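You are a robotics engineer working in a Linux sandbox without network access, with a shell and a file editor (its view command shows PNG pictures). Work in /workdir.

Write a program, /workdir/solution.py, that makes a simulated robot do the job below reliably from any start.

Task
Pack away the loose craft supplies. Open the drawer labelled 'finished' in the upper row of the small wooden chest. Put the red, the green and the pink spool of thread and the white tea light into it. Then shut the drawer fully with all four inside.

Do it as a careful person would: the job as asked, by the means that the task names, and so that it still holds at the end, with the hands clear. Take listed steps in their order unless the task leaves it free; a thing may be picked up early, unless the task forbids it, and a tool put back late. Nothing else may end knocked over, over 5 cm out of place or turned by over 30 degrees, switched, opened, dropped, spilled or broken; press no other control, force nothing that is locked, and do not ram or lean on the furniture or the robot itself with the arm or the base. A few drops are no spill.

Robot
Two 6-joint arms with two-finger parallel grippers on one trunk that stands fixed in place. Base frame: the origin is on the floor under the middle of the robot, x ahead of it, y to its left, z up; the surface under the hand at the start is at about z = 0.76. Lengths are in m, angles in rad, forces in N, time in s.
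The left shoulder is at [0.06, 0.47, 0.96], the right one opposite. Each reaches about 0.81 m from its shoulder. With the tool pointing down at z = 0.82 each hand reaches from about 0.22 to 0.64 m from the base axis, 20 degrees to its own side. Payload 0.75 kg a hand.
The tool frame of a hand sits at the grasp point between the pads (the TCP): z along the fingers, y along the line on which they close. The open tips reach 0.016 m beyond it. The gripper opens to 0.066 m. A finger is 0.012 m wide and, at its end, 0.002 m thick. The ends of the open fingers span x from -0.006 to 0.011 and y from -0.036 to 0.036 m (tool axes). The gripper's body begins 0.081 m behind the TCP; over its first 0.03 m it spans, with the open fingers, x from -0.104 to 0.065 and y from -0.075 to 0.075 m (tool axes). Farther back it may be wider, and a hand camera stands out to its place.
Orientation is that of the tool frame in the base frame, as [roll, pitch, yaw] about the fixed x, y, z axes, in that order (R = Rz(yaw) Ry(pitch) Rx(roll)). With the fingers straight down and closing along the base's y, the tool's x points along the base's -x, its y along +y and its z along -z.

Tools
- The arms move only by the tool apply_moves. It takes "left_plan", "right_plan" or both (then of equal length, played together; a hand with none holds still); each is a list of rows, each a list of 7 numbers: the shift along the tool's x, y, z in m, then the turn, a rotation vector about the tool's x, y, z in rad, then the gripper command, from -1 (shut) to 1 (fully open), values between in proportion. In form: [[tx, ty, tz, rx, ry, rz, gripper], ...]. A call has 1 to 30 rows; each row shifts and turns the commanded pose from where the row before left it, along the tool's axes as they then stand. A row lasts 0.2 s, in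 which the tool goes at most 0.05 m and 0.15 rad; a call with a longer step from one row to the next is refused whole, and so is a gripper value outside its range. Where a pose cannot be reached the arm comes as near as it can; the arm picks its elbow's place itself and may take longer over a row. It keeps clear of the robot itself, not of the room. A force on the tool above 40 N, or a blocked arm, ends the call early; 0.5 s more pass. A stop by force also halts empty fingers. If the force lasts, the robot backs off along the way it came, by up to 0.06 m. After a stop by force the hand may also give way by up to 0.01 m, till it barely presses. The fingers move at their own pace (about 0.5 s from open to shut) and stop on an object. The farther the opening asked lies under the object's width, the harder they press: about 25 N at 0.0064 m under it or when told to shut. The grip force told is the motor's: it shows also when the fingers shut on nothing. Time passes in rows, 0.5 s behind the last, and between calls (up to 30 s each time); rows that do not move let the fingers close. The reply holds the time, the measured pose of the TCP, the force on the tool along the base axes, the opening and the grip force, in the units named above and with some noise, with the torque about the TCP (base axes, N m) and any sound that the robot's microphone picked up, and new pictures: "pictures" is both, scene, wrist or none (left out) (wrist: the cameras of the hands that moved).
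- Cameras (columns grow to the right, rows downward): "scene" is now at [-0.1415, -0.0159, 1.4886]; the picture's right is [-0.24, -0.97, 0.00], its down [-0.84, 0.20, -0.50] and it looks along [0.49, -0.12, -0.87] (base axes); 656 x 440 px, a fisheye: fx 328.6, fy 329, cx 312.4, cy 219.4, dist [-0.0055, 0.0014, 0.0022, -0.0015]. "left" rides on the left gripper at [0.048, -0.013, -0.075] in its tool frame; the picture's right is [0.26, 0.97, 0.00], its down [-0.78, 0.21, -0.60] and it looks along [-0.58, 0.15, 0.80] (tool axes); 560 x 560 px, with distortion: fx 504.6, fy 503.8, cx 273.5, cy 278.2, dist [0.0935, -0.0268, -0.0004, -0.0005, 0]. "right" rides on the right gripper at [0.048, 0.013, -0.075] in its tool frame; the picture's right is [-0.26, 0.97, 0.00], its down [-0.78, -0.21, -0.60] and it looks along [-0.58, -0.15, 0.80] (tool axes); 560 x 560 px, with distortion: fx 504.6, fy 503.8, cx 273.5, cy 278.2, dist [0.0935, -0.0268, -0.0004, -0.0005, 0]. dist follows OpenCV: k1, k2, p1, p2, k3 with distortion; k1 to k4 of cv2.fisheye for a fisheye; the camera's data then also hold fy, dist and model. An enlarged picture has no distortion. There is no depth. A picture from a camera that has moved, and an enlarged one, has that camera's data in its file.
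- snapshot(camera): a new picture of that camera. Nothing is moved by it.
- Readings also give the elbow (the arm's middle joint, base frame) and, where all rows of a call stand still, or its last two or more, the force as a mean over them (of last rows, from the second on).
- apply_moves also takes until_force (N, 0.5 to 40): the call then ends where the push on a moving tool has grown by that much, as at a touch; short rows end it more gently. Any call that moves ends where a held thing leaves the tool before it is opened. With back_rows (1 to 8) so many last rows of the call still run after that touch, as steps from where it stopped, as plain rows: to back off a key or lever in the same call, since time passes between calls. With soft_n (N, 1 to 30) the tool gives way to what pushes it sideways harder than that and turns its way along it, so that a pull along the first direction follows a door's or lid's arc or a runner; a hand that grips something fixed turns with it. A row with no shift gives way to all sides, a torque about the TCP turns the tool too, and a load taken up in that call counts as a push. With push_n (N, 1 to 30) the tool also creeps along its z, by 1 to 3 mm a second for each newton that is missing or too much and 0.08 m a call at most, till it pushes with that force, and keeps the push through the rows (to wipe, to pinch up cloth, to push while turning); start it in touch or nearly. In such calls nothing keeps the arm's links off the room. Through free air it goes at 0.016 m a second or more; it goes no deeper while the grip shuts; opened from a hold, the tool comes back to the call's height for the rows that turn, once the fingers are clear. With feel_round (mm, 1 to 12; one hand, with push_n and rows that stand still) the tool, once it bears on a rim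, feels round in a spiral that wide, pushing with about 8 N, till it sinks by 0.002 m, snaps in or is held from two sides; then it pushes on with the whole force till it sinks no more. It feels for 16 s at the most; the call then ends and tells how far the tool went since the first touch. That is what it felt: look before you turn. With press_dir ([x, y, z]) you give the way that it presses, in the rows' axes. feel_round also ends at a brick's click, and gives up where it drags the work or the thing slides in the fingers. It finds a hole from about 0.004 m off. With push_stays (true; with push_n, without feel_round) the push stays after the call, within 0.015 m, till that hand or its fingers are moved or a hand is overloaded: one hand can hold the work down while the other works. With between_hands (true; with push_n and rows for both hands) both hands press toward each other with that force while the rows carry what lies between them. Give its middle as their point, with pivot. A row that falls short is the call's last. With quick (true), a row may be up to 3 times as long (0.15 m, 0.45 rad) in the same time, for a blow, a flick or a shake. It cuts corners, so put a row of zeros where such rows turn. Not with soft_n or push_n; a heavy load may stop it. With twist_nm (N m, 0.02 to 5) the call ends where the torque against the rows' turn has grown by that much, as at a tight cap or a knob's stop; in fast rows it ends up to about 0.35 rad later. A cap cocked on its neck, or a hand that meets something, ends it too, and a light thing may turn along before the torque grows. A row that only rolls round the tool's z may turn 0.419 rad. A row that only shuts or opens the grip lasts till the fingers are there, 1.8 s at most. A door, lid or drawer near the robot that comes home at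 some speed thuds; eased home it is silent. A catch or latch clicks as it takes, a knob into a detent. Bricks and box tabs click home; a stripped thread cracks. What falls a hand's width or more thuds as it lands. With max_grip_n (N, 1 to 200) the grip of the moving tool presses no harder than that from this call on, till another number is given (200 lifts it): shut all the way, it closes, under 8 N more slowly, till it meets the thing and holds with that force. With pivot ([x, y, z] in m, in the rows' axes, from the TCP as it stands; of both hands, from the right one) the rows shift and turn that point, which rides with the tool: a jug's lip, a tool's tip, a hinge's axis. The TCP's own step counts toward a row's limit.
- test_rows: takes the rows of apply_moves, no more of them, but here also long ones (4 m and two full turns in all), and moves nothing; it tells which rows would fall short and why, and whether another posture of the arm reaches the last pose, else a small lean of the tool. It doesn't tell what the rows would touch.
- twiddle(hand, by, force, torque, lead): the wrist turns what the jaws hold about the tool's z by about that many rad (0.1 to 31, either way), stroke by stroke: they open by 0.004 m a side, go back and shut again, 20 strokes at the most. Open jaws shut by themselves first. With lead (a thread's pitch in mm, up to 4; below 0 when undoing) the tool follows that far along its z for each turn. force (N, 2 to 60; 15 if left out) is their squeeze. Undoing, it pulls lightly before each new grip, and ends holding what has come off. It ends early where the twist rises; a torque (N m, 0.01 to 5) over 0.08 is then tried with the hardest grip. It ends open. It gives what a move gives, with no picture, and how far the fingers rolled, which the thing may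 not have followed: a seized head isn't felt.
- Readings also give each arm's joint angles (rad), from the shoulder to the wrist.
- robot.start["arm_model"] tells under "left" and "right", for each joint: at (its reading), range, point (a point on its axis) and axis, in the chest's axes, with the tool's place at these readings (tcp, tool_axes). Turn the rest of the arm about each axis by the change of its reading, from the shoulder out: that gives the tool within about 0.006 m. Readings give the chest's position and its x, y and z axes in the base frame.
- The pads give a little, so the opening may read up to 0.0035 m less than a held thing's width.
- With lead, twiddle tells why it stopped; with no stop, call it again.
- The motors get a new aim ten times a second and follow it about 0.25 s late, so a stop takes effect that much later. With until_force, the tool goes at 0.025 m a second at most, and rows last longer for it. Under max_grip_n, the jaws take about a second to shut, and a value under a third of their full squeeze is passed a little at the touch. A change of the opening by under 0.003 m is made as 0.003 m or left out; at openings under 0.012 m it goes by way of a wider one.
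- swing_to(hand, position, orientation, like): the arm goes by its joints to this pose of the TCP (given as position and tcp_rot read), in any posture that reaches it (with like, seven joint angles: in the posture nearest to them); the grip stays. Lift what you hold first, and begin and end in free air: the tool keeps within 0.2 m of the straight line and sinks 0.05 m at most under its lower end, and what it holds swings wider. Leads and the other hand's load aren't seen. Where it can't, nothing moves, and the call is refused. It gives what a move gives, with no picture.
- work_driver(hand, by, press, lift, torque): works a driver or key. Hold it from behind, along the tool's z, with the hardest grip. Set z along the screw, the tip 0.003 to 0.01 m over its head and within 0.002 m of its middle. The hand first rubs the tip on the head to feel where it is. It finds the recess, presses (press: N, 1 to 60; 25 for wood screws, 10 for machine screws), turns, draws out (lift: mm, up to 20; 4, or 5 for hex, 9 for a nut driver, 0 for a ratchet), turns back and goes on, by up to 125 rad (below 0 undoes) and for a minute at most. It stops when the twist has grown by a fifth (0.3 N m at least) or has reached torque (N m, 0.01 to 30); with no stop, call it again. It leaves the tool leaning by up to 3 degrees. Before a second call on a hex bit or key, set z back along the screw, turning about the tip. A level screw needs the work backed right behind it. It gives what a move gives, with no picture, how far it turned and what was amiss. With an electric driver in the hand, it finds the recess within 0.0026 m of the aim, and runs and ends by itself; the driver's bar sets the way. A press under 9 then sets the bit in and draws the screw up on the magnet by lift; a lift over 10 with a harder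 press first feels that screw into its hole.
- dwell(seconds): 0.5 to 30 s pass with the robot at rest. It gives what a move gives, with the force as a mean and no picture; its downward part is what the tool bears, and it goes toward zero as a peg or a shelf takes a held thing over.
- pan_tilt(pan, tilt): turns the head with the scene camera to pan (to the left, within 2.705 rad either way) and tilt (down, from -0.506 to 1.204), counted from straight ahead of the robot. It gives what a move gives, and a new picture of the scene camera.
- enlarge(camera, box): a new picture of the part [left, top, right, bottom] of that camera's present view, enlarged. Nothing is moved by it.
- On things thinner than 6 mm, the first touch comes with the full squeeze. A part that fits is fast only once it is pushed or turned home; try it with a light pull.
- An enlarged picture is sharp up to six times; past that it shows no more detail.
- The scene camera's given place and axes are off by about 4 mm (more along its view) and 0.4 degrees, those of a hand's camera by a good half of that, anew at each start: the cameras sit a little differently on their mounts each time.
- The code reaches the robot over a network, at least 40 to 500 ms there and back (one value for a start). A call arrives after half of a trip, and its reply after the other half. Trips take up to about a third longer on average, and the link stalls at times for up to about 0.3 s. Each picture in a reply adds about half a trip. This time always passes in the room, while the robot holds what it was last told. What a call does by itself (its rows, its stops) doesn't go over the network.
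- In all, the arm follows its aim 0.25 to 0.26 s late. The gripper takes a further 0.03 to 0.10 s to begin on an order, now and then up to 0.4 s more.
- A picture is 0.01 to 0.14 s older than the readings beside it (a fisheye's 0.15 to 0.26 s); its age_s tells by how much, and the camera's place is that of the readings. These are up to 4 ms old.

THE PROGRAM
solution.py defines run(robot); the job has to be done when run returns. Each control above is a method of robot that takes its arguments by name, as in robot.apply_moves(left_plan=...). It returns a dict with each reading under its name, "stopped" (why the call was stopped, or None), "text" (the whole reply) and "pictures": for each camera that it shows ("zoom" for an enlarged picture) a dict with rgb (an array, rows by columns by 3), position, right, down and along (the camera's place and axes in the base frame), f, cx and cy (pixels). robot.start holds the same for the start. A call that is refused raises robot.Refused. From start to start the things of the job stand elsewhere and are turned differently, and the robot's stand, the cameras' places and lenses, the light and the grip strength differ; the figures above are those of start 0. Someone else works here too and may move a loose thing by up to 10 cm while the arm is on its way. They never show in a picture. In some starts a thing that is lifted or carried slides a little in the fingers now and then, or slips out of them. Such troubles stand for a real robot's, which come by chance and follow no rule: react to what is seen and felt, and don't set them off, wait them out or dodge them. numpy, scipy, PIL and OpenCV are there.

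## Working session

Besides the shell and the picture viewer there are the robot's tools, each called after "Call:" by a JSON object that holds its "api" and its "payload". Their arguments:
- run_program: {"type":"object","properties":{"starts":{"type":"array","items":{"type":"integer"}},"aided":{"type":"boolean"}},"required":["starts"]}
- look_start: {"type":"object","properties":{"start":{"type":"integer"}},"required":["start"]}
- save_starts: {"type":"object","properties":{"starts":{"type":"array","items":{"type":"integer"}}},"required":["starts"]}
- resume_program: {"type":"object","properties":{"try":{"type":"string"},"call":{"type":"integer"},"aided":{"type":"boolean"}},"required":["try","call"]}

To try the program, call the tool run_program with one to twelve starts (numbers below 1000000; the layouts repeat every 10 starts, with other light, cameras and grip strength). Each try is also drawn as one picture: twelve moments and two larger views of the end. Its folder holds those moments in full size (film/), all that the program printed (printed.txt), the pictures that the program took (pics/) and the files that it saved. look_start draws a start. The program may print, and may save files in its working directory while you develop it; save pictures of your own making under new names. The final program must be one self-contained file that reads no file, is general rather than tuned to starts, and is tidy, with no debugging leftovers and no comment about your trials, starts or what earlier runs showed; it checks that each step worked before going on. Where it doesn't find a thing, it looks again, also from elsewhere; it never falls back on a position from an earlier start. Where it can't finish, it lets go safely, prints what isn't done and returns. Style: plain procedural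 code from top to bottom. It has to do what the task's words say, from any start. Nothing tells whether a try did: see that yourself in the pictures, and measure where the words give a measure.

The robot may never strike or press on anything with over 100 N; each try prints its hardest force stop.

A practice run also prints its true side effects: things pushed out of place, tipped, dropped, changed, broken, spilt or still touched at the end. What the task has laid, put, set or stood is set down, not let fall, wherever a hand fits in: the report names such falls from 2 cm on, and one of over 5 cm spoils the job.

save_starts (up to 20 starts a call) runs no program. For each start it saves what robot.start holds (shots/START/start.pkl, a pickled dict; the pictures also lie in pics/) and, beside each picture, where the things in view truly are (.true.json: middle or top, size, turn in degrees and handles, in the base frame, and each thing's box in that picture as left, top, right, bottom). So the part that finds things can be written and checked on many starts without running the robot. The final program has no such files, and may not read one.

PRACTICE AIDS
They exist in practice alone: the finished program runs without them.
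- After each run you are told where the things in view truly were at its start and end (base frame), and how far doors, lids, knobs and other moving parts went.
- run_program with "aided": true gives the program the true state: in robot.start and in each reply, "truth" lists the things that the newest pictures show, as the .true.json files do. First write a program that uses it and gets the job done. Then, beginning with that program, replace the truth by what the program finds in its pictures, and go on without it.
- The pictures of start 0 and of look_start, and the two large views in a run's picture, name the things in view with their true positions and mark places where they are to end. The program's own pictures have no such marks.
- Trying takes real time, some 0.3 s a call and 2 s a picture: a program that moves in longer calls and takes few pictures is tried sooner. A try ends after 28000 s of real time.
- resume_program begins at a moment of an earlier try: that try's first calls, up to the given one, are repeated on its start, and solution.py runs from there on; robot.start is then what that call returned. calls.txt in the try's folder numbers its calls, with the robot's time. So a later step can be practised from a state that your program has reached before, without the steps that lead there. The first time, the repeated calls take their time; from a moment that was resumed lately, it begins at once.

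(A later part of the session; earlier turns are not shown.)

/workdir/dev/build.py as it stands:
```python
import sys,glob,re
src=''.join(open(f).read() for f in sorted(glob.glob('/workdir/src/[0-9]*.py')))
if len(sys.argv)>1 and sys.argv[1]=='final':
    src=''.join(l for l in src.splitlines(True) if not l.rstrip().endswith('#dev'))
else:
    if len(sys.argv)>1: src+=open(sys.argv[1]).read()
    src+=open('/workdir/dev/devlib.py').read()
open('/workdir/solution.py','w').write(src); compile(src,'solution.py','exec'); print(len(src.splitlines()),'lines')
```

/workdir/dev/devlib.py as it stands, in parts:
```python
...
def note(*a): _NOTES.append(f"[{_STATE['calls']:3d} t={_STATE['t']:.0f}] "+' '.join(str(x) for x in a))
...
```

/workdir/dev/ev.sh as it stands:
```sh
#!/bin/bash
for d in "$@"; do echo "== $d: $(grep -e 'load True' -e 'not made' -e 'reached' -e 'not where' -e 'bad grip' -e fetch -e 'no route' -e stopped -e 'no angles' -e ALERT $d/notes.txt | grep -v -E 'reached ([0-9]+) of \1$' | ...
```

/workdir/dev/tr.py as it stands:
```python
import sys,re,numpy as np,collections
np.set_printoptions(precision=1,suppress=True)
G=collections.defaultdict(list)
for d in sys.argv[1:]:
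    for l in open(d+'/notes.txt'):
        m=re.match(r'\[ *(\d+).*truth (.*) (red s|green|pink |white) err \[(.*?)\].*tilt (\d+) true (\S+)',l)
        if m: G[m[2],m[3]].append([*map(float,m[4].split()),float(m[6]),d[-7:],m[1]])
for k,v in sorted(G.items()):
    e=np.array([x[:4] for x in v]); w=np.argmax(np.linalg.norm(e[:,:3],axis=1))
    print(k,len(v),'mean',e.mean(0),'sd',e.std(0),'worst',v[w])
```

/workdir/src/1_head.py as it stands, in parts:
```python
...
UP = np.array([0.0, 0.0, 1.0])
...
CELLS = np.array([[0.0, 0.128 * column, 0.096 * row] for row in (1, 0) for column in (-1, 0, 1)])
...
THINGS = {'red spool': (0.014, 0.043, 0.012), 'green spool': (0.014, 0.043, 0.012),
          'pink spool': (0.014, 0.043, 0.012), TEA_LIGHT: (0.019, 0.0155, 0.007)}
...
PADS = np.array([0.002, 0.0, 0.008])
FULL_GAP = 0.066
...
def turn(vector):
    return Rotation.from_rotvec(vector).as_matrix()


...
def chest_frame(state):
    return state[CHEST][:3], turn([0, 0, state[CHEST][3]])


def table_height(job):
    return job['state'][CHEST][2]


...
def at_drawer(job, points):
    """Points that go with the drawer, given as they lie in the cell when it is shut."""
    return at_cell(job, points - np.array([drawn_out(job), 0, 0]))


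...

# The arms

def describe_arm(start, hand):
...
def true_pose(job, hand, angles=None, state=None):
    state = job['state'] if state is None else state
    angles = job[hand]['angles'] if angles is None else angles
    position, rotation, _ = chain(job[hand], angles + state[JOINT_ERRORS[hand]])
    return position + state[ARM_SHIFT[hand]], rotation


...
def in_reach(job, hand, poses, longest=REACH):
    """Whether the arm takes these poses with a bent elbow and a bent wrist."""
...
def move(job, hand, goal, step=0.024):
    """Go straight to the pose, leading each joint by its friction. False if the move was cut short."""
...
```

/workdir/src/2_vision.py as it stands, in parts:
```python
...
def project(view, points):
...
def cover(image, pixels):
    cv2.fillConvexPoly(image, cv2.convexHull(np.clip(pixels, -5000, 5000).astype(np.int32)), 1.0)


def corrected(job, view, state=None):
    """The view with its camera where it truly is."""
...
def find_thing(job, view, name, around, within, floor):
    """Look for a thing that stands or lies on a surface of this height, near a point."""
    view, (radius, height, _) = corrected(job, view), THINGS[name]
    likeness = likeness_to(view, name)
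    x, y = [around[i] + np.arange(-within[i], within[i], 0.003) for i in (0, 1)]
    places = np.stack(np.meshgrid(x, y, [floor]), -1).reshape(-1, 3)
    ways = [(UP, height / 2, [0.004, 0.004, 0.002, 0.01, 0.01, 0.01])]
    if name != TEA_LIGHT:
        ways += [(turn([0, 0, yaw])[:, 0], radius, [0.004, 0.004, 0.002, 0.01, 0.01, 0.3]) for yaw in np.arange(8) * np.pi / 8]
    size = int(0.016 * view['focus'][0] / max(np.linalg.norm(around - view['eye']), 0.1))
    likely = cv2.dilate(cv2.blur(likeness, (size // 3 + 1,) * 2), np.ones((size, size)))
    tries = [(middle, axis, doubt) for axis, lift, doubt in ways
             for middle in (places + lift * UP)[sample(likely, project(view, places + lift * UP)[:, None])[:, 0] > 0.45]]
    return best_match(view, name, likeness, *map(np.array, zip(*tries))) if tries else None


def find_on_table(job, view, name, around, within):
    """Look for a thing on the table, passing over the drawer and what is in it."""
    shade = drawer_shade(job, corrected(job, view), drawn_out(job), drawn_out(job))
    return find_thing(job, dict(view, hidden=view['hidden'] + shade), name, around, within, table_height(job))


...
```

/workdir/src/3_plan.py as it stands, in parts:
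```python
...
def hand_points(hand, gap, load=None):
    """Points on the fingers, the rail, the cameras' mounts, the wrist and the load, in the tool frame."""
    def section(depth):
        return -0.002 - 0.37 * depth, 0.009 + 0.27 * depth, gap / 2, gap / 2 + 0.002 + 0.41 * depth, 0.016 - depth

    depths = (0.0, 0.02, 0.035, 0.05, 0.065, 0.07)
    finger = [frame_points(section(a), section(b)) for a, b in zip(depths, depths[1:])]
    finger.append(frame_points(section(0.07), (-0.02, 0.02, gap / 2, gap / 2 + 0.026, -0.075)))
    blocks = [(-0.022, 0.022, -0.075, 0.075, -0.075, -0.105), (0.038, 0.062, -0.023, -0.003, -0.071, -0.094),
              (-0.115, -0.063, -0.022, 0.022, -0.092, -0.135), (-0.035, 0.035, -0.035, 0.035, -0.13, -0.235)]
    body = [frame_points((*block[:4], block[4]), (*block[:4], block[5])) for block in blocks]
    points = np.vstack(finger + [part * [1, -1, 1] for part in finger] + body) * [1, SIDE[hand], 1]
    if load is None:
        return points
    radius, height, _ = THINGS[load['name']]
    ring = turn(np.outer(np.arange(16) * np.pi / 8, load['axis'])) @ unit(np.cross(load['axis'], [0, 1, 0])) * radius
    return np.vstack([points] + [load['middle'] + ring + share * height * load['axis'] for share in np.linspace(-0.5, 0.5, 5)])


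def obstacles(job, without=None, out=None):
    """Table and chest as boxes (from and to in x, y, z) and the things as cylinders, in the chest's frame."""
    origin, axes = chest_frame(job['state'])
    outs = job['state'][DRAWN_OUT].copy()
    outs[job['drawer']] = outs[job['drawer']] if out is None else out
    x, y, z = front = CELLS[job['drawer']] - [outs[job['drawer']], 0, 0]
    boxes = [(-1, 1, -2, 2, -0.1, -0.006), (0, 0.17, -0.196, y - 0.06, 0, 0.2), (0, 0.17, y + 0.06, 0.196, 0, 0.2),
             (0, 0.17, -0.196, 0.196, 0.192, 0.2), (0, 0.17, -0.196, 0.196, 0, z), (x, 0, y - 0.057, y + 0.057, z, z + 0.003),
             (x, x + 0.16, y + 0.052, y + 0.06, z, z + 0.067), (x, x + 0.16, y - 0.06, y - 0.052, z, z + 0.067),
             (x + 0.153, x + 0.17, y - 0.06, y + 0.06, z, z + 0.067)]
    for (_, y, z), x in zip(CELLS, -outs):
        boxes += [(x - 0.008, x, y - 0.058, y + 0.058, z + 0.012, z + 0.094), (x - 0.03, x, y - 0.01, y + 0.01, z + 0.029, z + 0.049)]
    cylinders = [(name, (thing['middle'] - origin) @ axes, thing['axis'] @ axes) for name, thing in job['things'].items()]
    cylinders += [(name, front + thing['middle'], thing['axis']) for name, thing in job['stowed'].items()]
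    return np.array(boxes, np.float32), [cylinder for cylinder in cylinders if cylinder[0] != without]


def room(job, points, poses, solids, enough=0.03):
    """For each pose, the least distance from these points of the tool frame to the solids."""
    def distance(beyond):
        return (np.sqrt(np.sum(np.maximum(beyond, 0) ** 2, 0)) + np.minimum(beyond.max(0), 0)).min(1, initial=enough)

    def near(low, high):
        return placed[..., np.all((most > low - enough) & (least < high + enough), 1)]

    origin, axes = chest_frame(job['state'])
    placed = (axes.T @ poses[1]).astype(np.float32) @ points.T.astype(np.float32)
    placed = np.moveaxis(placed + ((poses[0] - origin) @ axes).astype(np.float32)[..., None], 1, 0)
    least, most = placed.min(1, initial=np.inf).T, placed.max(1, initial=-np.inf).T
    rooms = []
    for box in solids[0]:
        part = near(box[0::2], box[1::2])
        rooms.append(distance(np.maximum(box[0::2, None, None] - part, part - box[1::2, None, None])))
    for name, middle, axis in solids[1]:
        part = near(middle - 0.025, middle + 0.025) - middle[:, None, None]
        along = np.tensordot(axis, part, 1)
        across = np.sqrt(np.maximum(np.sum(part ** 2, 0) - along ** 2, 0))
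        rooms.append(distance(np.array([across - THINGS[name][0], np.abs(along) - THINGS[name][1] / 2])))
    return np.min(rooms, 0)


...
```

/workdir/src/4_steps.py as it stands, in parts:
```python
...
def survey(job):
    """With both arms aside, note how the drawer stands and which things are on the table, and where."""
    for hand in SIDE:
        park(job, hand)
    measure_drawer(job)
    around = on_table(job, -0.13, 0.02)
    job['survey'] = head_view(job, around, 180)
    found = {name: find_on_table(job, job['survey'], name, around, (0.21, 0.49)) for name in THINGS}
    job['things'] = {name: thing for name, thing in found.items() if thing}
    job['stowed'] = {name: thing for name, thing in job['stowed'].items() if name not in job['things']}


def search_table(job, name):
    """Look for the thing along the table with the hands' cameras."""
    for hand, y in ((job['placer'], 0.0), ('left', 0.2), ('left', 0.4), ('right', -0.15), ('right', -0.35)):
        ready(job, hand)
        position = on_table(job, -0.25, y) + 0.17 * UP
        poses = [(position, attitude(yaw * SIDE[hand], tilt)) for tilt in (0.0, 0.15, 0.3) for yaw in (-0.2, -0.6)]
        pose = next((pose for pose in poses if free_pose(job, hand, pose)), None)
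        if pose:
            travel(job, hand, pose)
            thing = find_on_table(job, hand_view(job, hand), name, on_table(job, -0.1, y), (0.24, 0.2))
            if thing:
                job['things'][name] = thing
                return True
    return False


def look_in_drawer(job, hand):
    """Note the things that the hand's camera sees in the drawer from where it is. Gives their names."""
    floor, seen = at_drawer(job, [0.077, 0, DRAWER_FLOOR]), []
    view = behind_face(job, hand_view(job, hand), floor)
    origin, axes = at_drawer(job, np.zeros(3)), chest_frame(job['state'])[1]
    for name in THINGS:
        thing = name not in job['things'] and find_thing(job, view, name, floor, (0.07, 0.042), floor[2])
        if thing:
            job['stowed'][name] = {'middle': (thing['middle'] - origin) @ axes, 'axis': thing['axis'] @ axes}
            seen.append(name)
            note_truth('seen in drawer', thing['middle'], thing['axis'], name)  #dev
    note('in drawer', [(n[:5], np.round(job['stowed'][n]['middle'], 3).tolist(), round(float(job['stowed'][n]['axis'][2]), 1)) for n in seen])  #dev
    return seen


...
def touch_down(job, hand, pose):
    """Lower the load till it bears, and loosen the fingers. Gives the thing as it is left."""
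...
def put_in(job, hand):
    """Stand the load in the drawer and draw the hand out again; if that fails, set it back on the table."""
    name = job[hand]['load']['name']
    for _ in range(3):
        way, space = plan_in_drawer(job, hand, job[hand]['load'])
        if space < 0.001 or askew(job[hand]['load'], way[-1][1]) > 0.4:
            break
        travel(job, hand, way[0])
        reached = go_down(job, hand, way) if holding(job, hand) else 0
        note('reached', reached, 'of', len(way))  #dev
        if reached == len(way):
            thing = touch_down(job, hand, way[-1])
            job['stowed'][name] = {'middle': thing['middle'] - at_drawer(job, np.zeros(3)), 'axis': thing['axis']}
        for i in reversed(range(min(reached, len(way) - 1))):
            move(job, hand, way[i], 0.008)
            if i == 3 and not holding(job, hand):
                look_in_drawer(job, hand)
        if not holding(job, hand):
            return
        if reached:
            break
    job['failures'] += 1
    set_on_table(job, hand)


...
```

```bash
cd /workdir && python3 - <<'EOF'
p='src/1_head.py'; s=open(p).read()
s=s.replace('''# The arms
''','''def known_things(job):
    """The things on the table and those in the drawer, in the base frame."""
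    axes = chest_frame(job['state'])[1]
    return job['things'] | {name: {'middle': at_drawer(job, thing['middle']), 'axis': axes @ thing['axis']}
                            for name, thing in job['stowed'].items()}


def thing_points(name, thing, margin=0.0):
    radius, height, _ = THINGS[name]
    spoke = np.linalg.svd(thing['axis'][None])[2][1] * (radius + margin)
    ring = turn(np.outer(np.arange(16) * np.pi / 8, thing['axis'])) @ spoke
    return np.vstack([thing['middle'] + ring + share * (height / 2 + margin) * thing['axis'] for share in np.linspace(-1, 1, 5)])


# The arms
''')
open(p,'w').write(s)

p='src/3_plan.py'; s=open(p).read()
i=s.index("    if load is None:\n        return points"); j=s.index('def obstacles')
s=s[:i]+'''    return np.vstack([points, thing_points(load['name'], load)]) if load else points


'''+s[j:]
s=s.replace('''    x, y, z = front = CELLS[job['drawer']] - [outs[job['drawer']], 0, 0]''','''    x, y, z = CELLS[job['drawer']] - [outs[job['drawer']], 0, 0]''')
i=s.index("    cylinders = [(name, (thing['middle'] - origin)"); j=s.index('def room(')
s=s[:i]+'''    return np.array(boxes, np.float32), [(name, (thing['middle'] - origin) @ axes, thing['axis'] @ axes)
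                                         for name, thing in known_things(job).items() if name != without]


'''+s[j:]
open(p,'w').write(s)

p='src/2_vision.py'; s=open(p).read()
s=s.replace('''    view, (radius, height, _) = corrected(job, view), THINGS[name]
    likeness''','''    view, (radius, height, _) = dict(corrected(job, view), hidden=view['hidden'].copy()), THINGS[name]
    for other, thing in known_things(job).items():
        if other != name and np.linalg.norm(thing['middle'] - view['eye']) < np.linalg.norm(around - view['eye']) + max(within):
            cover(view['hidden'], project(view, thing_points(other, thing, 0.001)))
    likeness''')
s=s.replace('''    return find_thing(job, dict(view, hidden=view['hidden'] + shade), name, around, within, table_height(job))
''','''    thing = find_thing(job, dict(view, hidden=view['hidden'] + shade), name, around, within, table_height(job))
    return thing if thing and thing['share'] + thing['filled'] > 1.35 else None
''')
open(p,'w').write(s)

p='src/4_steps.py'; s=open(p).read()
i=s.index("    found = {name: find_on_table"); j=s.index('def search_table')
s=s[:i]+'''    job['things'] = {}
    for name in [*THINGS, *(name for name in THINGS if name not in job['stowed'])]:
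        thing = name not in job['things'] and find_on_table(job, job['survey'], name, around, (0.21, 0.49))
        if thing:
            job['things'][name] = thing
            job['stowed'].pop(name, None)


'''+s[j:]
s=s.replace('''    origin, axes = at_drawer(job, np.zeros(3)), chest_frame(job['state'])[1]
    for name in THINGS:
''','''    for name in THINGS:
''')
s=s.replace('''            job['stowed'][name] = {'middle': (thing['middle'] - origin) @ axes, 'axis': thing['axis'] @ axes}
''','''            note_stowed(job, name, thing)
''')
s=s.replace('''            thing = touch_down(job, hand, way[-1])
            job['stowed'][name] = {'middle': thing['middle'] - at_drawer(job, np.zeros(3)), 'axis': thing['axis']}
''','''            note_stowed(job, name, touch_down(job, hand, way[-1]))
''')
s=s.replace('''def look_in_drawer(''','''def note_stowed(job, name, thing):
    axes = chest_frame(job['state'])[1]
    job['stowed'][name] = {'middle': (thing['middle'] - at_drawer(job, np.zeros(3))) @ axes, 'axis': thing['axis'] @ axes}


def look_in_drawer(''')
s=s.replace('note_stowed','record_stowed')
open(p,'w').write(s)
EOF
python3 dev/build.py; python3 -V
```

```text
1479 lines
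Python 3.13.15
```

Call:
{"api": "run_program", "payload": {"starts": [81,92,143,154,165,176,187,198,209,210,221,232], "aided": true}}

```text
start 81: the program ran to its end; ended at 619 s after 330 calls; force stops 0; side effects: none; picture: runs/014_start81/film.png
truly, at the start (base frame, m): finished drawer middle [0.612, 0.056, 0.891], slid to 0.0005 (shut 0.0, open 0.12); thread spool middle [0.472, -0.141, 0.781], turned 49.0 degrees; thread spool middle [0.453, -0.089, 0.781], turned -154.0 degrees; thread spool middle [0.507, 0.234, 0.781], turned 72.0 degrees; tea light middle [0.407, 0.075, 0.772], turned 35.0 degrees
truly, at the end (base frame, m): finished drawer middle [0.612, 0.056, 0.891], slid to -0.0 (shut 0.0, open 0.12); thread spool middle [0.649, 0.062, 0.893], turned -101.0 degrees; rings drawer middle [0.61, 0.312, 0.891], slid to 0.0016 (shut 0.0, open 0.12)
truly, parts that move: finished drawer slides from 0 (shut) to 120 (open) mm: 0.5 at the start, -0 to 120 on the way, -0 at the end; rings drawer slides from 0 (shut) to 120 (open) mm: 1.4 at the start, 1.4 to 1.6 on the way, 1.6 at the end; circles drawer slides from 0 (shut) to 120 (open) mm: 1 at the start, 1 to 1 on the way, 1 at the end; domes drawer slides from 0 (shut) to 120 (open) mm: 0 at the start, 0 to 0 on the way, 0 at the end; caps drawer slides from 0 (shut) to 120 (open) mm: 0.2 at the start, 0.2 to 0.2 on the way, 0.2 at the end; magnets drawer slides from 0 (shut) to 120 (open) mm: 0.1 at the start, 0.1 to 0.1 on the way, 0.1 at the end
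Done: the three spools and the tea light are in the drawer, and it is shut.

start 92: the program ran to its end; ended at 482 s after 276 calls; force stops 0; side effects: none; picture: runs/014_start92/film.png
truly, at the start (base frame, m): finished drawer middle [0.612, 0.056, 0.891], slid to 0.0005 (shut 0.0, open 0.12); thread spool middle [0.41, -0.063, 0.781], turned 70.0 degrees; thread spool middle [0.4, -0.123, 0.781], turned 76.0 degrees; thread spool middle [0.429, 0.23, 0.781], turned -131.0 degrees; tea light middle [0.389, 0.084, 0.772], turned -12.0 degrees
truly, at the end (base frame, m): finished drawer middle [0.612, 0.056, 0.891], slid to -0.0 (shut 0.0, open 0.12); rings drawer middle [0.61, 0.312, 0.891], slid to 0.0014 (shut 0.0, open 0.12)
truly, parts that move: finished drawer slides from 0 (shut) to 120 (open) mm: 0.5 at the start, -0 to 120 on the way, -0 at the end; rings drawer slides from 0 (shut) to 120 (open) mm: 1.4 at the start, 1.4 to 1.4 on the way, 1.4 at the end; circles drawer slides from 0 (shut) to 120 (open) mm: 1 at the start, 1 to 1 on the way, 1 at the end; domes drawer slides from 0 (shut) to 120 (open) mm: 0 at the start, 0 to 0 on the way, 0 at the end; caps drawer slides from 0 (shut) to 120 (open) mm: 0.2 at the start, 0.2 to 0.2 on the way, 0.2 at the end; magnets drawer slides from 0 (shut) to 120 (open) mm: 0.1 at the start, 0.1 to 0.1 on the way, 0.1 at the end
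Done: the three spools and the tea light are in the drawer, and it is shut.

start 143: the program ran to its end; ended at 440 s after 262 calls; force stops 0; side effects: none; picture: runs/014_start143/film.png
truly, at the start (base frame, m): finished drawer middle [0.612, 0.056, 0.891], slid to 0.0005 (shut 0.0, open 0.12); thread spool middle [0.479, -0.083, 0.781], turned -2.0 degrees; thread spool middle [0.464, -0.006, 0.781], turned 64.0 degrees; thread spool middle [0.288, 0.278, 0.781], turned -18.0 degrees; tea light middle [0.355, 0.135, 0.772], turned -138.0 degrees
truly, at the end (base frame, m): finished drawer middle [0.611, 0.057, 0.891], slid to 0.0007 (shut 0.0, open 0.12); thread spool middle [0.648, 0.066, 0.893], turned 21.0 degrees; thread spool middle [0.633, 0.025, 0.893], turned -18.0 degrees; rings drawer middle [0.61, 0.313, 0.891], slid to 0.0014 (shut 0.0, open 0.12)
truly, parts that move: finished drawer slides from 0 (shut) to 120 (open) mm: 0.5 at the start, 0.5 to 120 on the way, 0.7 at the end; rings drawer slides from 0 (shut) to 120 (open) mm: 1.4 at the start, 1.4 to 1.4 on the way, 1.4 at the end; circles drawer slides from 0 (shut) to 120 (open) mm: 1 at the start, 1 to 1 on the way, 1 at the end; domes drawer slides from 0 (shut) to 120 (open) mm: 0 at the start, 0 to 0 on the way, 0 at the end; caps drawer slides from 0 (shut) to 120 (open) mm: 0.2 at the start, 0.2 to 0.2 on the way, 0.2 at the end; magnets drawer slides from 0 (shut) to 120 (open) mm: 0.1 at the start, 0.1 to 0.2 on the way, 0.2 at the end
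Done: the three spools and the tea light are in the drawer, and it is shut.

start 154: the program ran to its end; ended at 409 s after 222 calls; force stops 0; side effects: none; picture: runs/014_start154/film.png
truly, at the start (base frame, m): finished drawer middle [0.612, 0.056, 0.891], slid to 0.0005 (shut 0.0, open 0.12); thread spool middle [0.415, 0.012, 0.781], turned 109.0 degrees; thread spool middle [0.337, -0.133, 0.781], turned -171.0 degrees; thread spool middle [0.391, 0.265, 0.781], turned -79.0 degrees; tea light middle [0.337, 0.243, 0.772], turned 170.0 degrees; circles drawer middle [0.611, 0.184, 0.891], slid to 0.001 (shut 0.0, open 0.12)
truly, at the end (base frame, m): finished drawer middle [0.612, 0.056, 0.891], slid to -0.0 (shut 0.0, open 0.12); thread spool middle [0.646, 0.068, 0.893], turned -99.0 degrees; rings drawer middle [0.61, 0.312, 0.891], slid to 0.0014 (shut 0.0, open 0.12)
truly, parts that move: finished drawer slides from 0 (shut) to 120 (open) mm: 0.5 at the start, 0 to 120 on the way, -0 at the end; circles drawer slides from 0 (shut) to 120 (open) mm: 1 at the start, 1 to 1 on the way, 1 at the end; rings drawer slides from 0 (shut) to 120 (open) mm: 1.4 at the start, 1.4 to 1.4 on the way, 1.4 at the end; domes drawer slides from 0 (shut) to 120 (open) mm: 0 at the start, 0 to 0 on the way, 0 at the end; caps drawer slides from 0 (shut) to 120 (open) mm: 0.2 at the start, 0.2 to 0.2 on the way, 0.2 at the end; magnets drawer slides from 0 (shut) to 120 (open) mm: 0.1 at the start, 0.1 to 0.1 on the way, 0.1 at the end
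Done: the three spools and the tea light are in the drawer, and it is shut.

start 165: the program ran to its end; ended at 362 s after 218 calls; force stops 0; side effects: none; picture: runs/014_start165/film.png
truly, at the start (base frame, m): finished drawer middle [0.612, 0.056, 0.891], slid to 0.0005 (shut 0.0, open 0.12); thread spool middle [0.4, -0.056, 0.781], turned -47.0 degrees; thread spool middle [0.322, -0.132, 0.781], turned 141.0 degrees; thread spool middle [0.302, 0.185, 0.781], turned -115.0 degrees; tea light middle [0.379, 0.174, 0.772], turned -87.0 degrees; circles drawer middle [0.611, 0.184, 0.891], slid to 0.001 (shut 0.0, open 0.12)
truly, at the end (base frame, m): finished drawer middle [0.609, 0.057, 0.891], slid to -0.0 (shut 0.0, open 0.12); rings drawer middle [0.61, 0.313, 0.891], slid to 0.0014 (shut 0.0, open 0.12)
truly, parts that move: finished drawer slides from 0 (shut) to 120 (open) mm: 0.5 at the start, -0 to 120 on the way, -0 at the end; circles drawer slides from 0 (shut) to 120 (open) mm: 1 at the start, 1 to 1 on the way, 1 at the end; rings drawer slides from 0 (shut) to 120 (open) mm: 1.4 at the start, 1.4 to 1.4 on the way, 1.4 at the end; domes drawer slides from 0 (shut) to 120 (open) mm: 0 at the start, 0 to 0 on the way, 0 at the end; caps drawer slides from 0 (shut) to 120 (open) mm: 0.2 at the start, 0.2 to 0.2 on the way, 0.2 at the end; magnets drawer slides from 0 (shut) to 120 (open) mm: 0.1 at the start, 0.1 to 0.2 on the way, 0.2 at the end
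Done: the three spools and the tea light are in the drawer, and it is shut.

start 176: the program ran to its end; ended at 429 s after 238 calls; force stops 0; side effects: none; picture: runs/014_start176/film.png
truly, at the start (base frame, m): finished drawer middle [0.612, 0.106, 0.891], slid to 0.0005 (shut 0.0, open 0.12); thread spool middle [0.387, -0.121, 0.781], turned -133.0 degrees; thread spool middle [0.358, 0.094, 0.781], turned 15.0 degrees; thread spool middle [0.449, 0.416, 0.781], turned 76.0 degrees; tea light middle [0.496, 0.262, 0.772], turned -65.0 degrees; circles drawer middle [0.611, 0.234, 0.891], slid to 0.001 (shut 0.0, open 0.12)
truly, at the end (base frame, m): finished drawer middle [0.612, 0.106, 0.891], slid to -0.0 (shut 0.0, open 0.12); rings drawer middle [0.61, 0.362, 0.891], slid to 0.0014 (shut 0.0, open 0.12); circles drawer middle [0.611, 0.234, 0.891], slid to 0.001 (shut 0.0, open 0.12)
truly, parts that move: finished drawer slides from 0 (shut) to 120 (open) mm: 0.5 at the start, -0 to 120 on the way, -0 at the end; circles drawer slides from 0 (shut) to 120 (open) mm: 1 at the start, 1 to 1 on the way, 1 at the end; rings drawer slides from 0 (shut) to 120 (open) mm: 1.4 at the start, 1.4 to 1.4 on the way, 1.4 at the end; domes drawer slides from 0 (shut) to 120 (open) mm: 0 at the start, 0 to 0 on the way, 0 at the end; caps drawer slides from 0 (shut) to 120 (open) mm: 0.2 at the start, 0.2 to 0.2 on the way, 0.2 at the end; magnets drawer slides from 0 (shut) to 120 (open) mm: 0.1 at the start, 0.1 to 0.1 on the way, 0.1 at the end
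Done: the three spools and the tea light are in the drawer, and it is shut.

start 187: the program ran to its end; ended at 454 s after 227 calls; force stops 0; side effects: none; picture: runs/014_start187/film.png
truly, at the start (base frame, m): finished drawer middle [0.612, 0.056, 0.891], slid to 0.0005 (shut 0.0, open 0.12); thread spool middle [0.368, -0.184, 0.781], turned -145.0 degrees; thread spool middle [0.366, -0.005, 0.781], turned 149.0 degrees; thread spool middle [0.415, 0.344, 0.781], turned -60.0 degrees; tea light middle [0.457, 0.1, 0.772], turned -164.0 degrees; circles drawer middle [0.611, 0.184, 0.891], slid to 0.001 (shut 0.0, open 0.12)
truly, at the end (base frame, m): finished drawer middle [0.612, 0.056, 0.891], slid to -0.0 (shut 0.0, open 0.12); thread spool middle [0.645, 0.063, 0.893], turned -164.0 degrees; rings drawer middle [0.61, 0.312, 0.891], slid to 0.0015 (shut 0.0, open 0.12)
truly, parts that move: finished drawer slides from 0 (shut) to 120 (open) mm: 0.5 at the start, -0 to 120 on the way, -0 at the end; circles drawer slides from 0 (shut) to 120 (open) mm: 1 at the start, 1 to 1 on the way, 1 at the end; rings drawer slides from 0 (shut) to 120 (open) mm: 1.4 at the start, 1.4 to 1.5 on the way, 1.5 at the end; domes drawer slides from 0 (shut) to 120 (open) mm: 0 at the start, 0 to 0 on the way, 0 at the end; caps drawer slides from 0 (shut) to 120 (open) mm: 0.2 at the start, 0.2 to 0.2 on the way, 0.2 at the end; magnets drawer slides from 0 (shut) to 120 (open) mm: 0.1 at the start, 0.1 to 0.1 on the way, 0.1 at the end
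Done: the three spools and the tea light are in the drawer, and it is shut.

start 198: the program ran to its end; ended at 437 s after 264 calls; force stops 0; side effects: none; picture: runs/014_start198/film.png
truly, at the start (base frame, m): finished drawer middle [0.612, 0.056, 0.891], slid to 0.0005 (shut 0.0, open 0.12); thread spool middle [0.479, -0.176, 0.781], turned 81.0 degrees; thread spool middle [0.3, -0.235, 0.781], turned -117.0 degrees; thread spool middle [0.364, 0.372, 0.781], turned -110.0 degrees; tea light middle [0.425, 0.195, 0.772], turned -78.0 degrees; circles drawer middle [0.611, 0.184, 0.891], slid to 0.001 (shut 0.0, open 0.12)
truly, at the end (base frame, m): finished drawer middle [0.612, 0.056, 0.891], slid to -0.0 (shut 0.0, open 0.12); thread spool middle [0.647, 0.064, 0.893], turned -35.0 degrees; rings drawer middle [0.61, 0.312, 0.891], slid to 0.0014 (shut 0.0, open 0.12)
truly, parts that move: finished drawer slides from 0 (shut) to 120 (open) mm: 0.5 at the start, -0 to 120 on the way, -0 at the end; circles drawer slides from 0 (shut) to 120 (open) mm: 1 at the start, 1 to 1 on the way, 1 at the end; rings drawer slides from 0 (shut) to 120 (open) mm: 1.4 at the start, 1.4 to 1.4 on the way, 1.4 at the end; domes drawer slides from 0 (shut) to 120 (open) mm: 0 at the start, 0 to 0 on the way, 0 at the end; magnets drawer slides from 0 (shut) to 120 (open) mm: 0.1 at the start, 0.1 to 0.2 on the way, 0.2 at the end; caps drawer slides from 0 (shut) to 120 (open) mm: 0.2 at the start, 0.2 to 0.2 on the way, 0.2 at the end
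Done: the three spools and the tea light are in the drawer, and it is shut.

start 209: the program ran to its end; ended at 422 s after 239 calls; force stops 0; side effects: none; picture: runs/014_start209/film.png
truly, at the start (base frame, m): finished drawer middle [0.612, 0.006, 0.891], slid to 0.0005 (shut 0.0, open 0.12); thread spool middle [0.315, -0.08, 0.781], turned -91.0 degrees; thread spool middle [0.366, -0.266, 0.781], turned 40.0 degrees; thread spool middle [0.322, 0.24, 0.781], turned 158.0 degrees; tea light middle [0.356, 0.005, 0.772], turned 70.0 degrees
truly, at the end (base frame, m): finished drawer middle [0.611, 0.006, 0.891], slid to -0.0 (shut 0.0, open 0.12); thread spool middle [0.648, 0.009, 0.893], turned 123.0 degrees; rings drawer middle [0.61, 0.262, 0.891], slid to 0.0014 (shut 0.0, open 0.12)
truly, parts that move: finished drawer slides from 0 (shut) to 120 (open) mm: 0.5 at the start, -0 to 120 on the way, -0 at the end; rings drawer slides from 0 (shut) to 120 (open) mm: 1.4 at the start, 1.4 to 1.4 on the way, 1.4 at the end; circles drawer slides from 0 (shut) to 120 (open) mm: 1 at the start, 1 to 1 on the way, 1 at the end; domes drawer slides from 0 (shut) to 120 (open) mm: 0 at the start, 0 to 0 on the way, 0 at the end; caps drawer slides from 0 (shut) to 120 (open) mm: 0.2 at the start, 0.2 to 0.2 on the way, 0.2 at the end; magnets drawer slides from 0 (shut) to 120 (open) mm: 0.1 at the start, 0.1 to 0.1 on the way, 0.1 at the end
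Done: the three spools and the tea light are in the drawer, and it is shut.

start 210: the program ran to its end; ended at 392 s after 222 calls; force stops 0; side effects: none; picture: runs/014_start210/film.png
truly, at the start (base frame, m): finished drawer middle [0.612, 0.006, 0.891], slid to 0.0005 (shut 0.0, open 0.12); thread spool middle [0.309, -0.06, 0.781], turned -96.0 degrees; thread spool middle [0.354, -0.112, 0.781], turned -109.0 degrees; thread spool middle [0.374, 0.179, 0.781], turned 6.0 degrees; tea light middle [0.457, 0.264, 0.772], turned -61.0 degrees
truly, at the end (base frame, m): finished drawer middle [0.612, 0.006, 0.891], slid to -0.0 (shut 0.0, open 0.12); rings drawer middle [0.61, 0.262, 0.891], slid to 0.0014 (shut 0.0, open 0.12)
truly, parts that move: finished drawer slides from 0 (shut) to 120 (open) mm: 0.5 at the start, -0 to 120 on the way, -0 at the end; rings drawer slides from 0 (shut) to 120 (open) mm: 1.4 at the start, 1.4 to 1.4 on the way, 1.4 at the end; circles drawer slides from 0 (shut) to 120 (open) mm: 1 at the start, 1 to 1 on the way, 1 at the end; domes drawer slides from 0 (shut) to 120 (open) mm: 0 at the start, 0 to 0 on the way, 0 at the end; caps drawer slides from 0 (shut) to 120 (open) mm: 0.2 at the start, 0.2 to 0.2 on the way, 0.2 at the end; magnets drawer slides from 0 (shut) to 120 (open) mm: 0.1 at the start, 0.1 to 0.1 on the way, 0.1 at the end
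Done: the three spools and the tea light are in the drawer, and it is shut.

start 221: the program ran to its end; ended at 472 s after 291 calls; force stops 0; side effects: none; picture: runs/014_start221/film.png
truly, at the start (base frame, m): finished drawer middle [0.612, 0.056, 0.891], slid to 0.0005 (shut 0.0, open 0.12); thread spool middle [0.472, -0.141, 0.781], turned 49.0 degrees; thread spool middle [0.453, -0.089, 0.781], turned -154.0 degrees; thread spool middle [0.507, 0.234, 0.781], turned 72.0 degrees; tea light middle [0.407, 0.075, 0.772], turned 35.0 degrees; rings drawer middle [0.61, 0.312, 0.891], slid to 0.0014 (shut 0.0, open 0.12)
truly, at the end (base frame, m): finished drawer middle [0.612, 0.056, 0.891], slid to -0.0 (shut 0.0, open 0.12); thread spool middle [0.635, 0.029, 0.893], turned 47.0 degrees; rings drawer middle [0.61, 0.312, 0.891], slid to 0.0014 (shut 0.0, open 0.12)
truly, parts that move: finished drawer slides from 0 (shut) to 120 (open) mm: 0.5 at the start, 0 to 120 on the way, -0 at the end; rings drawer slides from 0 (shut) to 120 (open) mm: 1.4 at the start, 1.4 to 1.4 on the way, 1.4 at the end; circles drawer slides from 0 (shut) to 120 (open) mm: 1 at the start, 1 to 1 on the way, 1 at the end; domes drawer slides from 0 (shut) to 120 (open) mm: 0 at the start, 0 to 0 on the way, 0 at the end; caps drawer slides from 0 (shut) to 120 (open) mm: 0.2 at the start, 0.2 to 0.2 on the way, 0.2 at the end; magnets drawer slides from 0 (shut) to 120 (open) mm: 0.1 at the start, 0.1 to 0.1 on the way, 0.1 at the end
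Done: the three spools and the tea light are in the drawer, and it is shut.

start 232: the program ran to its end; ended at 453 s after 246 calls; force stops 0; side effects: none; picture: runs/014_start232/film.png
truly, at the start (base frame, m): finished drawer middle [0.612, 0.056, 0.891], slid to 0.0005 (shut 0.0, open 0.12); thread spool middle [0.41, -0.063, 0.781], turned 70.0 degrees; thread spool middle [0.4, -0.123, 0.781], turned 76.0 degrees; thread spool middle [0.429, 0.23, 0.781], turned -131.0 degrees; tea light middle [0.389, 0.084, 0.772], turned -12.0 degrees
truly, at the end (base frame, m): finished drawer middle [0.611, 0.057, 0.891], slid to -0.0 (shut 0.0, open 0.12); rings drawer middle [0.61, 0.313, 0.891], slid to 0.0014 (shut 0.0, open 0.12)
truly, parts that move: finished drawer slides from 0 (shut) to 120 (open) mm: 0.5 at the start, -0 to 120 on the way, -0 at the end; rings drawer slides from 0 (shut) to 120 (open) mm: 1.4 at the start, 1.4 to 1.4 on the way, 1.4 at the end; circles drawer slides from 0 (shut) to 120 (open) mm: 1 at the start, 1 to 1 on the way, 1 at the end; domes drawer slides from 0 (shut) to 120 (open) mm: 0 at the start, 0 to 0 on the way, 0 at the end; caps drawer slides from 0 (shut) to 120 (open) mm: 0.2 at the start, 0.2 to 0.2 on the way, 0.2 at the end; magnets drawer slides from 0 (shut) to 120 (open) mm: 0.1 at the start, 0.1 to 0.1 on the way, 0.1 at the end
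Done: the three spools and the tea light are in the drawer, and it is shut.
```

```bash
cd /workdir; mkdir -p keep && cp -r src keep/src_v3; dev/ev.sh runs/014_* | cut -c1-600; python3 dev/tr.py runs/014_*; cat > dev/fin.py <<'EOF'
# last true state of each thing seen with the drawer open, and drawer/chest disturbances
import sys,pickle,numpy as np
for d in sys.argv[1:]:
    L=pickle.load(open(d+'/log.pkl','rb')); last=None; ch=[]
    for i,(m,kw,o) in enumerate(L):
        T=o.get('truth',[]); D=[t for t in T if t['name']=='finished drawer']
        if D and o.get('pictures'):
            c=np.array(D[0]['centre'])+[D[0]['now'],0,0]
            if not ch or np.abs(c-ch[-1][1]).max()>0.0008: ch.append((i,c))
            th=[t for t in T if t['name'] in('thread spool','tea light') and t['centre'][2]>0.86]
            if len(th)==4 and D[0]['now']>0.1 and all(t['centre'][2]<0.9 for t in th): last=(i,[(int((t['centre'][0]-D[0]['centre'][0]+0.058)*1000),int((t['centre'][1]-D[0]['centre'][1])*1000),t['tilt']) for t in th])
    print(d[-8:],last,'chest',[(i,np.round((c-ch[0][1])[:2]*1000).astype(int).tolist()) for i,c in ch[1:]])
EOF
python3 dev/fin.py runs/014_*
```

```text
== runs/014_start143: 49:fetch red spool right [ 0.477 -0.085  0.804];113:fetch green spool right [ 0.465 -0.012  0.802];
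== runs/014_start154: 162:not where expected white tea light 1 None;182:load True [ 5.7  0.  14.1] [-1.5  0.  -2.4] swing -0.03 25 0.81 0.0371;182:reached 0 of 7;
== runs/014_start165: 178:load True [ 5.7  0.  14.8] [-2.5 -0.2 -3.8] swing -0.02 24 0.8 0.0372;178:reached 0 of 7;
== runs/014_start176: 46:not where expected red spool 1 None;163:fetch white tea light left [0.489 0.266 0.783];
== runs/014_start187: 21:fetch white tea light left [0.456 0.099 0.783];
== runs/014_start198: 49:fetch red spool right [ 0.485 -0.176  0.802];116:fetch green spool right [ 0.303 -0.236  0.802];223:load True [ 7.  -0.  15.5] [-1.7  0.  -5.1] swing -0.04 24 0.8 0.0371;223:reached 0 of 7;
== runs/014_start209: 89:fetch green spool right [ 0.371 -0.263  0.803];
== runs/014_start210: 48:load True [14.7 -0.  17. ] [-2.3  0.3 -1.7] swing -0.05 33 1.0 0.0251;190:load not made out;
== runs/014_start221: 50:fetch red spool right [ 0.47  -0.147  0.801];110:fetch green spool right [ 0.452 -0.094  0.801];170:fetch pink spool left [0.505 0.232 0.8  ];175:not where expected pink spool 1 None;215:fetch white tea light left [0.402 0.074 0.781];
== runs/014_start232: 56:load True [13.2  0.  19.2] [-0.2  0.1 -4.8] swing -0.07 33 1.0 0.0258;56:reached 0 of 10;101:load True [ 9.5  0.  19.7] [-1.2  0.6 -2.8] swing -0.03 30 1.0 0.0252;101:reached 0 of 7;150:load not made out;165:fetch white tea light left [0.389 0.091 0.784];
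== runs/014_start81: 50:fetch red spool right [ 0.472 -0.147  0.801];120:fetch green spool right [ 0.453 -0.094  0.802];184:fetch pink spool left [0.506 0.232 0.801];197:load True [11.9 -0.  17.6] [-1.2 -0.2 -2.7] swing -0.06 28 0.9 0.0252;239:load not made out;253:fetch white tea light left [0.403 0.073 0.781];
== runs/014_start92: 43:not where expected red spool 1 None;56:fetch red spool right [ 0.453 -0.001  0.801];192:fetch white tea light left [0.391 0.092 0.783];
('load', 'green') 47 mean [-1.  -0.1  0.5  2.7] sd [1.2 1.4 1.  2.7] worst [-4.1, -2.0, 2.9, 4.0, 'tart232', '104']
('load', 'pink ') 38 mean [-1.9  0.   1.4  4.2] sd [1.  1.2 0.7 3.3] worst [-3.7, -2.5, 1.2, 3.0, 'start92', '172']
('load', 'red s') 47 mean [-0.7 -0.2  0.5  5.3] sd [1.4 1.3 1.3 5.6] worst [-3.8, 3.6, -1.1, 0.0, 'start92', '67']
('load', 'white') 51 mean [-2.6  0.  -0.3  4.7] sd [1.6 1.6 1.6 4.2] worst [-6.1, -2.2, 1.1, 8.0, 'tart232', '205']
('seen in drawer', 'green') 24 mean [ 0.7  0.1 -1.4  0. ] sd [1.6 1.2 0.8 0. ] worst [3.4, 1.5, -3.0, 0.0, 'tart154', '200']
('seen in drawer', 'pink ') 13 mean [-0.  -0.7 -0.6  0. ] sd [1.4 1.1 1.3 0. ] worst [-3.4, 1.5, 2.0, 0.0, 'tart154', '151']
('seen in drawer', 'red s') 25 mean [ 1.3  0.1 -1.1  0. ] sd [1.3 1.  0.6 0. ] worst [5.0, -0.1, -1.7, 0.0, 'tart143', '240']
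('seen in drawer', 'white') 12 mean [-2.5 -0.2  0.3  0. ] sd [0.7 1.1 0.5 0. ] worst [-3.4, 2.3, -0.6, 0.0, 'tart165', '195']
('sight', 'green') 51 mean [-0.4 -0.5  0.2  0. ] sd [1.4 2.2 1.1 0. ] worst [-1.6, 5.4, 2.2, 0.0, 'tart143', '116']
('sight', 'pink ') 40 mean [-1.  -0.4  1.4  0. ] sd [1.3 1.1 0.8 0. ] worst [-3.0, -2.8, 0.3, 0.0, 'tart209', '150']
('sight', 'red s') 53 mean [-0.3 -0.7  0.6  0. ] sd [1.7 2.3 0.9 0. ] worst [-0.4, -6.7, -0.1, 0.0, 'tart209', '44']
('sight', 'white') 55 mean [-1.5  0.9  0.3  0. ] sd [1.6 1.  1.3 0. ] worst [-4.0, 3.2, 3.2, 0.0, 'start81', '278']
start143 (253, [(126, -5, 0), (95, 9, 0), (79, -32, 0), (53, 1, 0)]) chest [(37, [0, 1]), (202, [-1, 1]), (240, [0, 1])]
start154 (212, [(123, -5, 0), (92, 12, 0), (82, -30, 0), (48, -3, 0)]) chest []
start165 (208, [(126, -7, 0), (94, 6, 0), (81, -33, 0), (49, -3, 0)]) chest [(36, [-3, 2]), (215, [-3, 1])]
start176 (227, [(125, -4, 0), (92, 10, 0), (81, -31, 0), (51, 0, 0)]) chest []
start187 (218, [(127, -5, 0), (90, 6, 0), (81, -30, 0), (52, -1, 0)]) chest []
start198 (255, [(126, -5, 0), (93, 8, 0), (82, -31, 0), (44, -2, 0)]) chest []
start209 (230, [(127, -5, 0), (94, 1, 0), (81, -34, 0), (52, -7, 0)]) chest [(38, [-1, 1]), (236, [-1, 0])]
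start210 (212, [(127, -4, 0), (92, -1, 0), (78, -32, 0), (51, -5, 0)]) chest [(158, [-1, 0])]
start221 (282, [(127, -5, 0), (97, 5, 0), (81, -27, 0), (51, -3, 0)]) chest []
start232 (235, [(128, -3, 0), (96, 6, 0), (82, -33, 0), (53, 0, 0)]) chest [(35, [-1, 1])]
_start81 (321, [(126, -5, 0), (94, 5, 0), (79, -29, 0), (53, -1, 0)]) chest []
_start92 (267, [(127, -2, 0), (93, 9, 0), (81, -30, 0), (52, 1, 0)]) chest []
```

```bash
cd /workdir && cat > dev/inject.py <<'EOF'

# ---- dev only: fault injection for testing the recovery code
_F={}
_prepare=prepare
def prepare(robot):
    job=_prepare(robot); rng=np.random.default_rng(int(robot.start['pictures']['scene']['rgb'].sum()))
    _F.update(rng=rng,mode='drop' if rng.random()<DROP_SHARE else 'slide',names=set(rng.choice(list(THINGS),2,replace=False)),left={})
    note('ALERT plan',_F['mode'],[n[:5] for n in _F['names']])
    return job
_send=send
def send(job,hand,rows,**options):
    load=job[hand]['load']
    if _F['mode']=='drop' and load and load['name'] in _F['names'] and any(any(r[:6]) for r in rows):
        left=_F['left'].setdefault(load['name'],int(_F['rng'].integers(2,38)))
        _F['left'][load['name']]-=len(rows)
        if left<len(rows):
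            rows=[list(r) for r in rows]; _F['names'].discard(load['name'])
            rows=(rows[:left]+[[0]*6+[2*(job[hand]['gap']+0.009)/FULL_GAP-1]]+rows[left:]+[[0]*6+[-1]]*3)
            note('ALERT drop',load['name'][:5],np.round(true_pose(job,hand)[0],2),left,len(rows))
            if len(rows)>30: _send(job,hand,rows[:10],**options); rows=rows[10:]
    return _send(job,hand,rows,**options)
_squeeze=squeeze
def squeeze(job,hand,force):
    _F['was']=None
    if _F['mode']=='slide' and force==12 and _F['rng'].random()<0.5:
        p,R=_F['was']=true_pose(job,hand); r=_F['rng']; sw=r.uniform(-0.35,0.15); dz=r.uniform(0,0.005); R2=R@turn([0,-sw,0])
        goal=p+R@PADS-R2@PADS+dz*UP,R2
        if in_reach(job,hand,goal): move(job,hand,goal,0.006); note('ALERT slide',round(sw,2),round(dz,4))
    return _squeeze(job,hand,force)
_load_of=load_of
def load_of(name,thing,pose):
    was,_F['was']=_F.get('was'),None
    return _load_of(name,thing,was or pose)
DROP_SHARE=0.75
EOF
python3 dev/build.py dev/inject.py
```

```text
1513 lines
```

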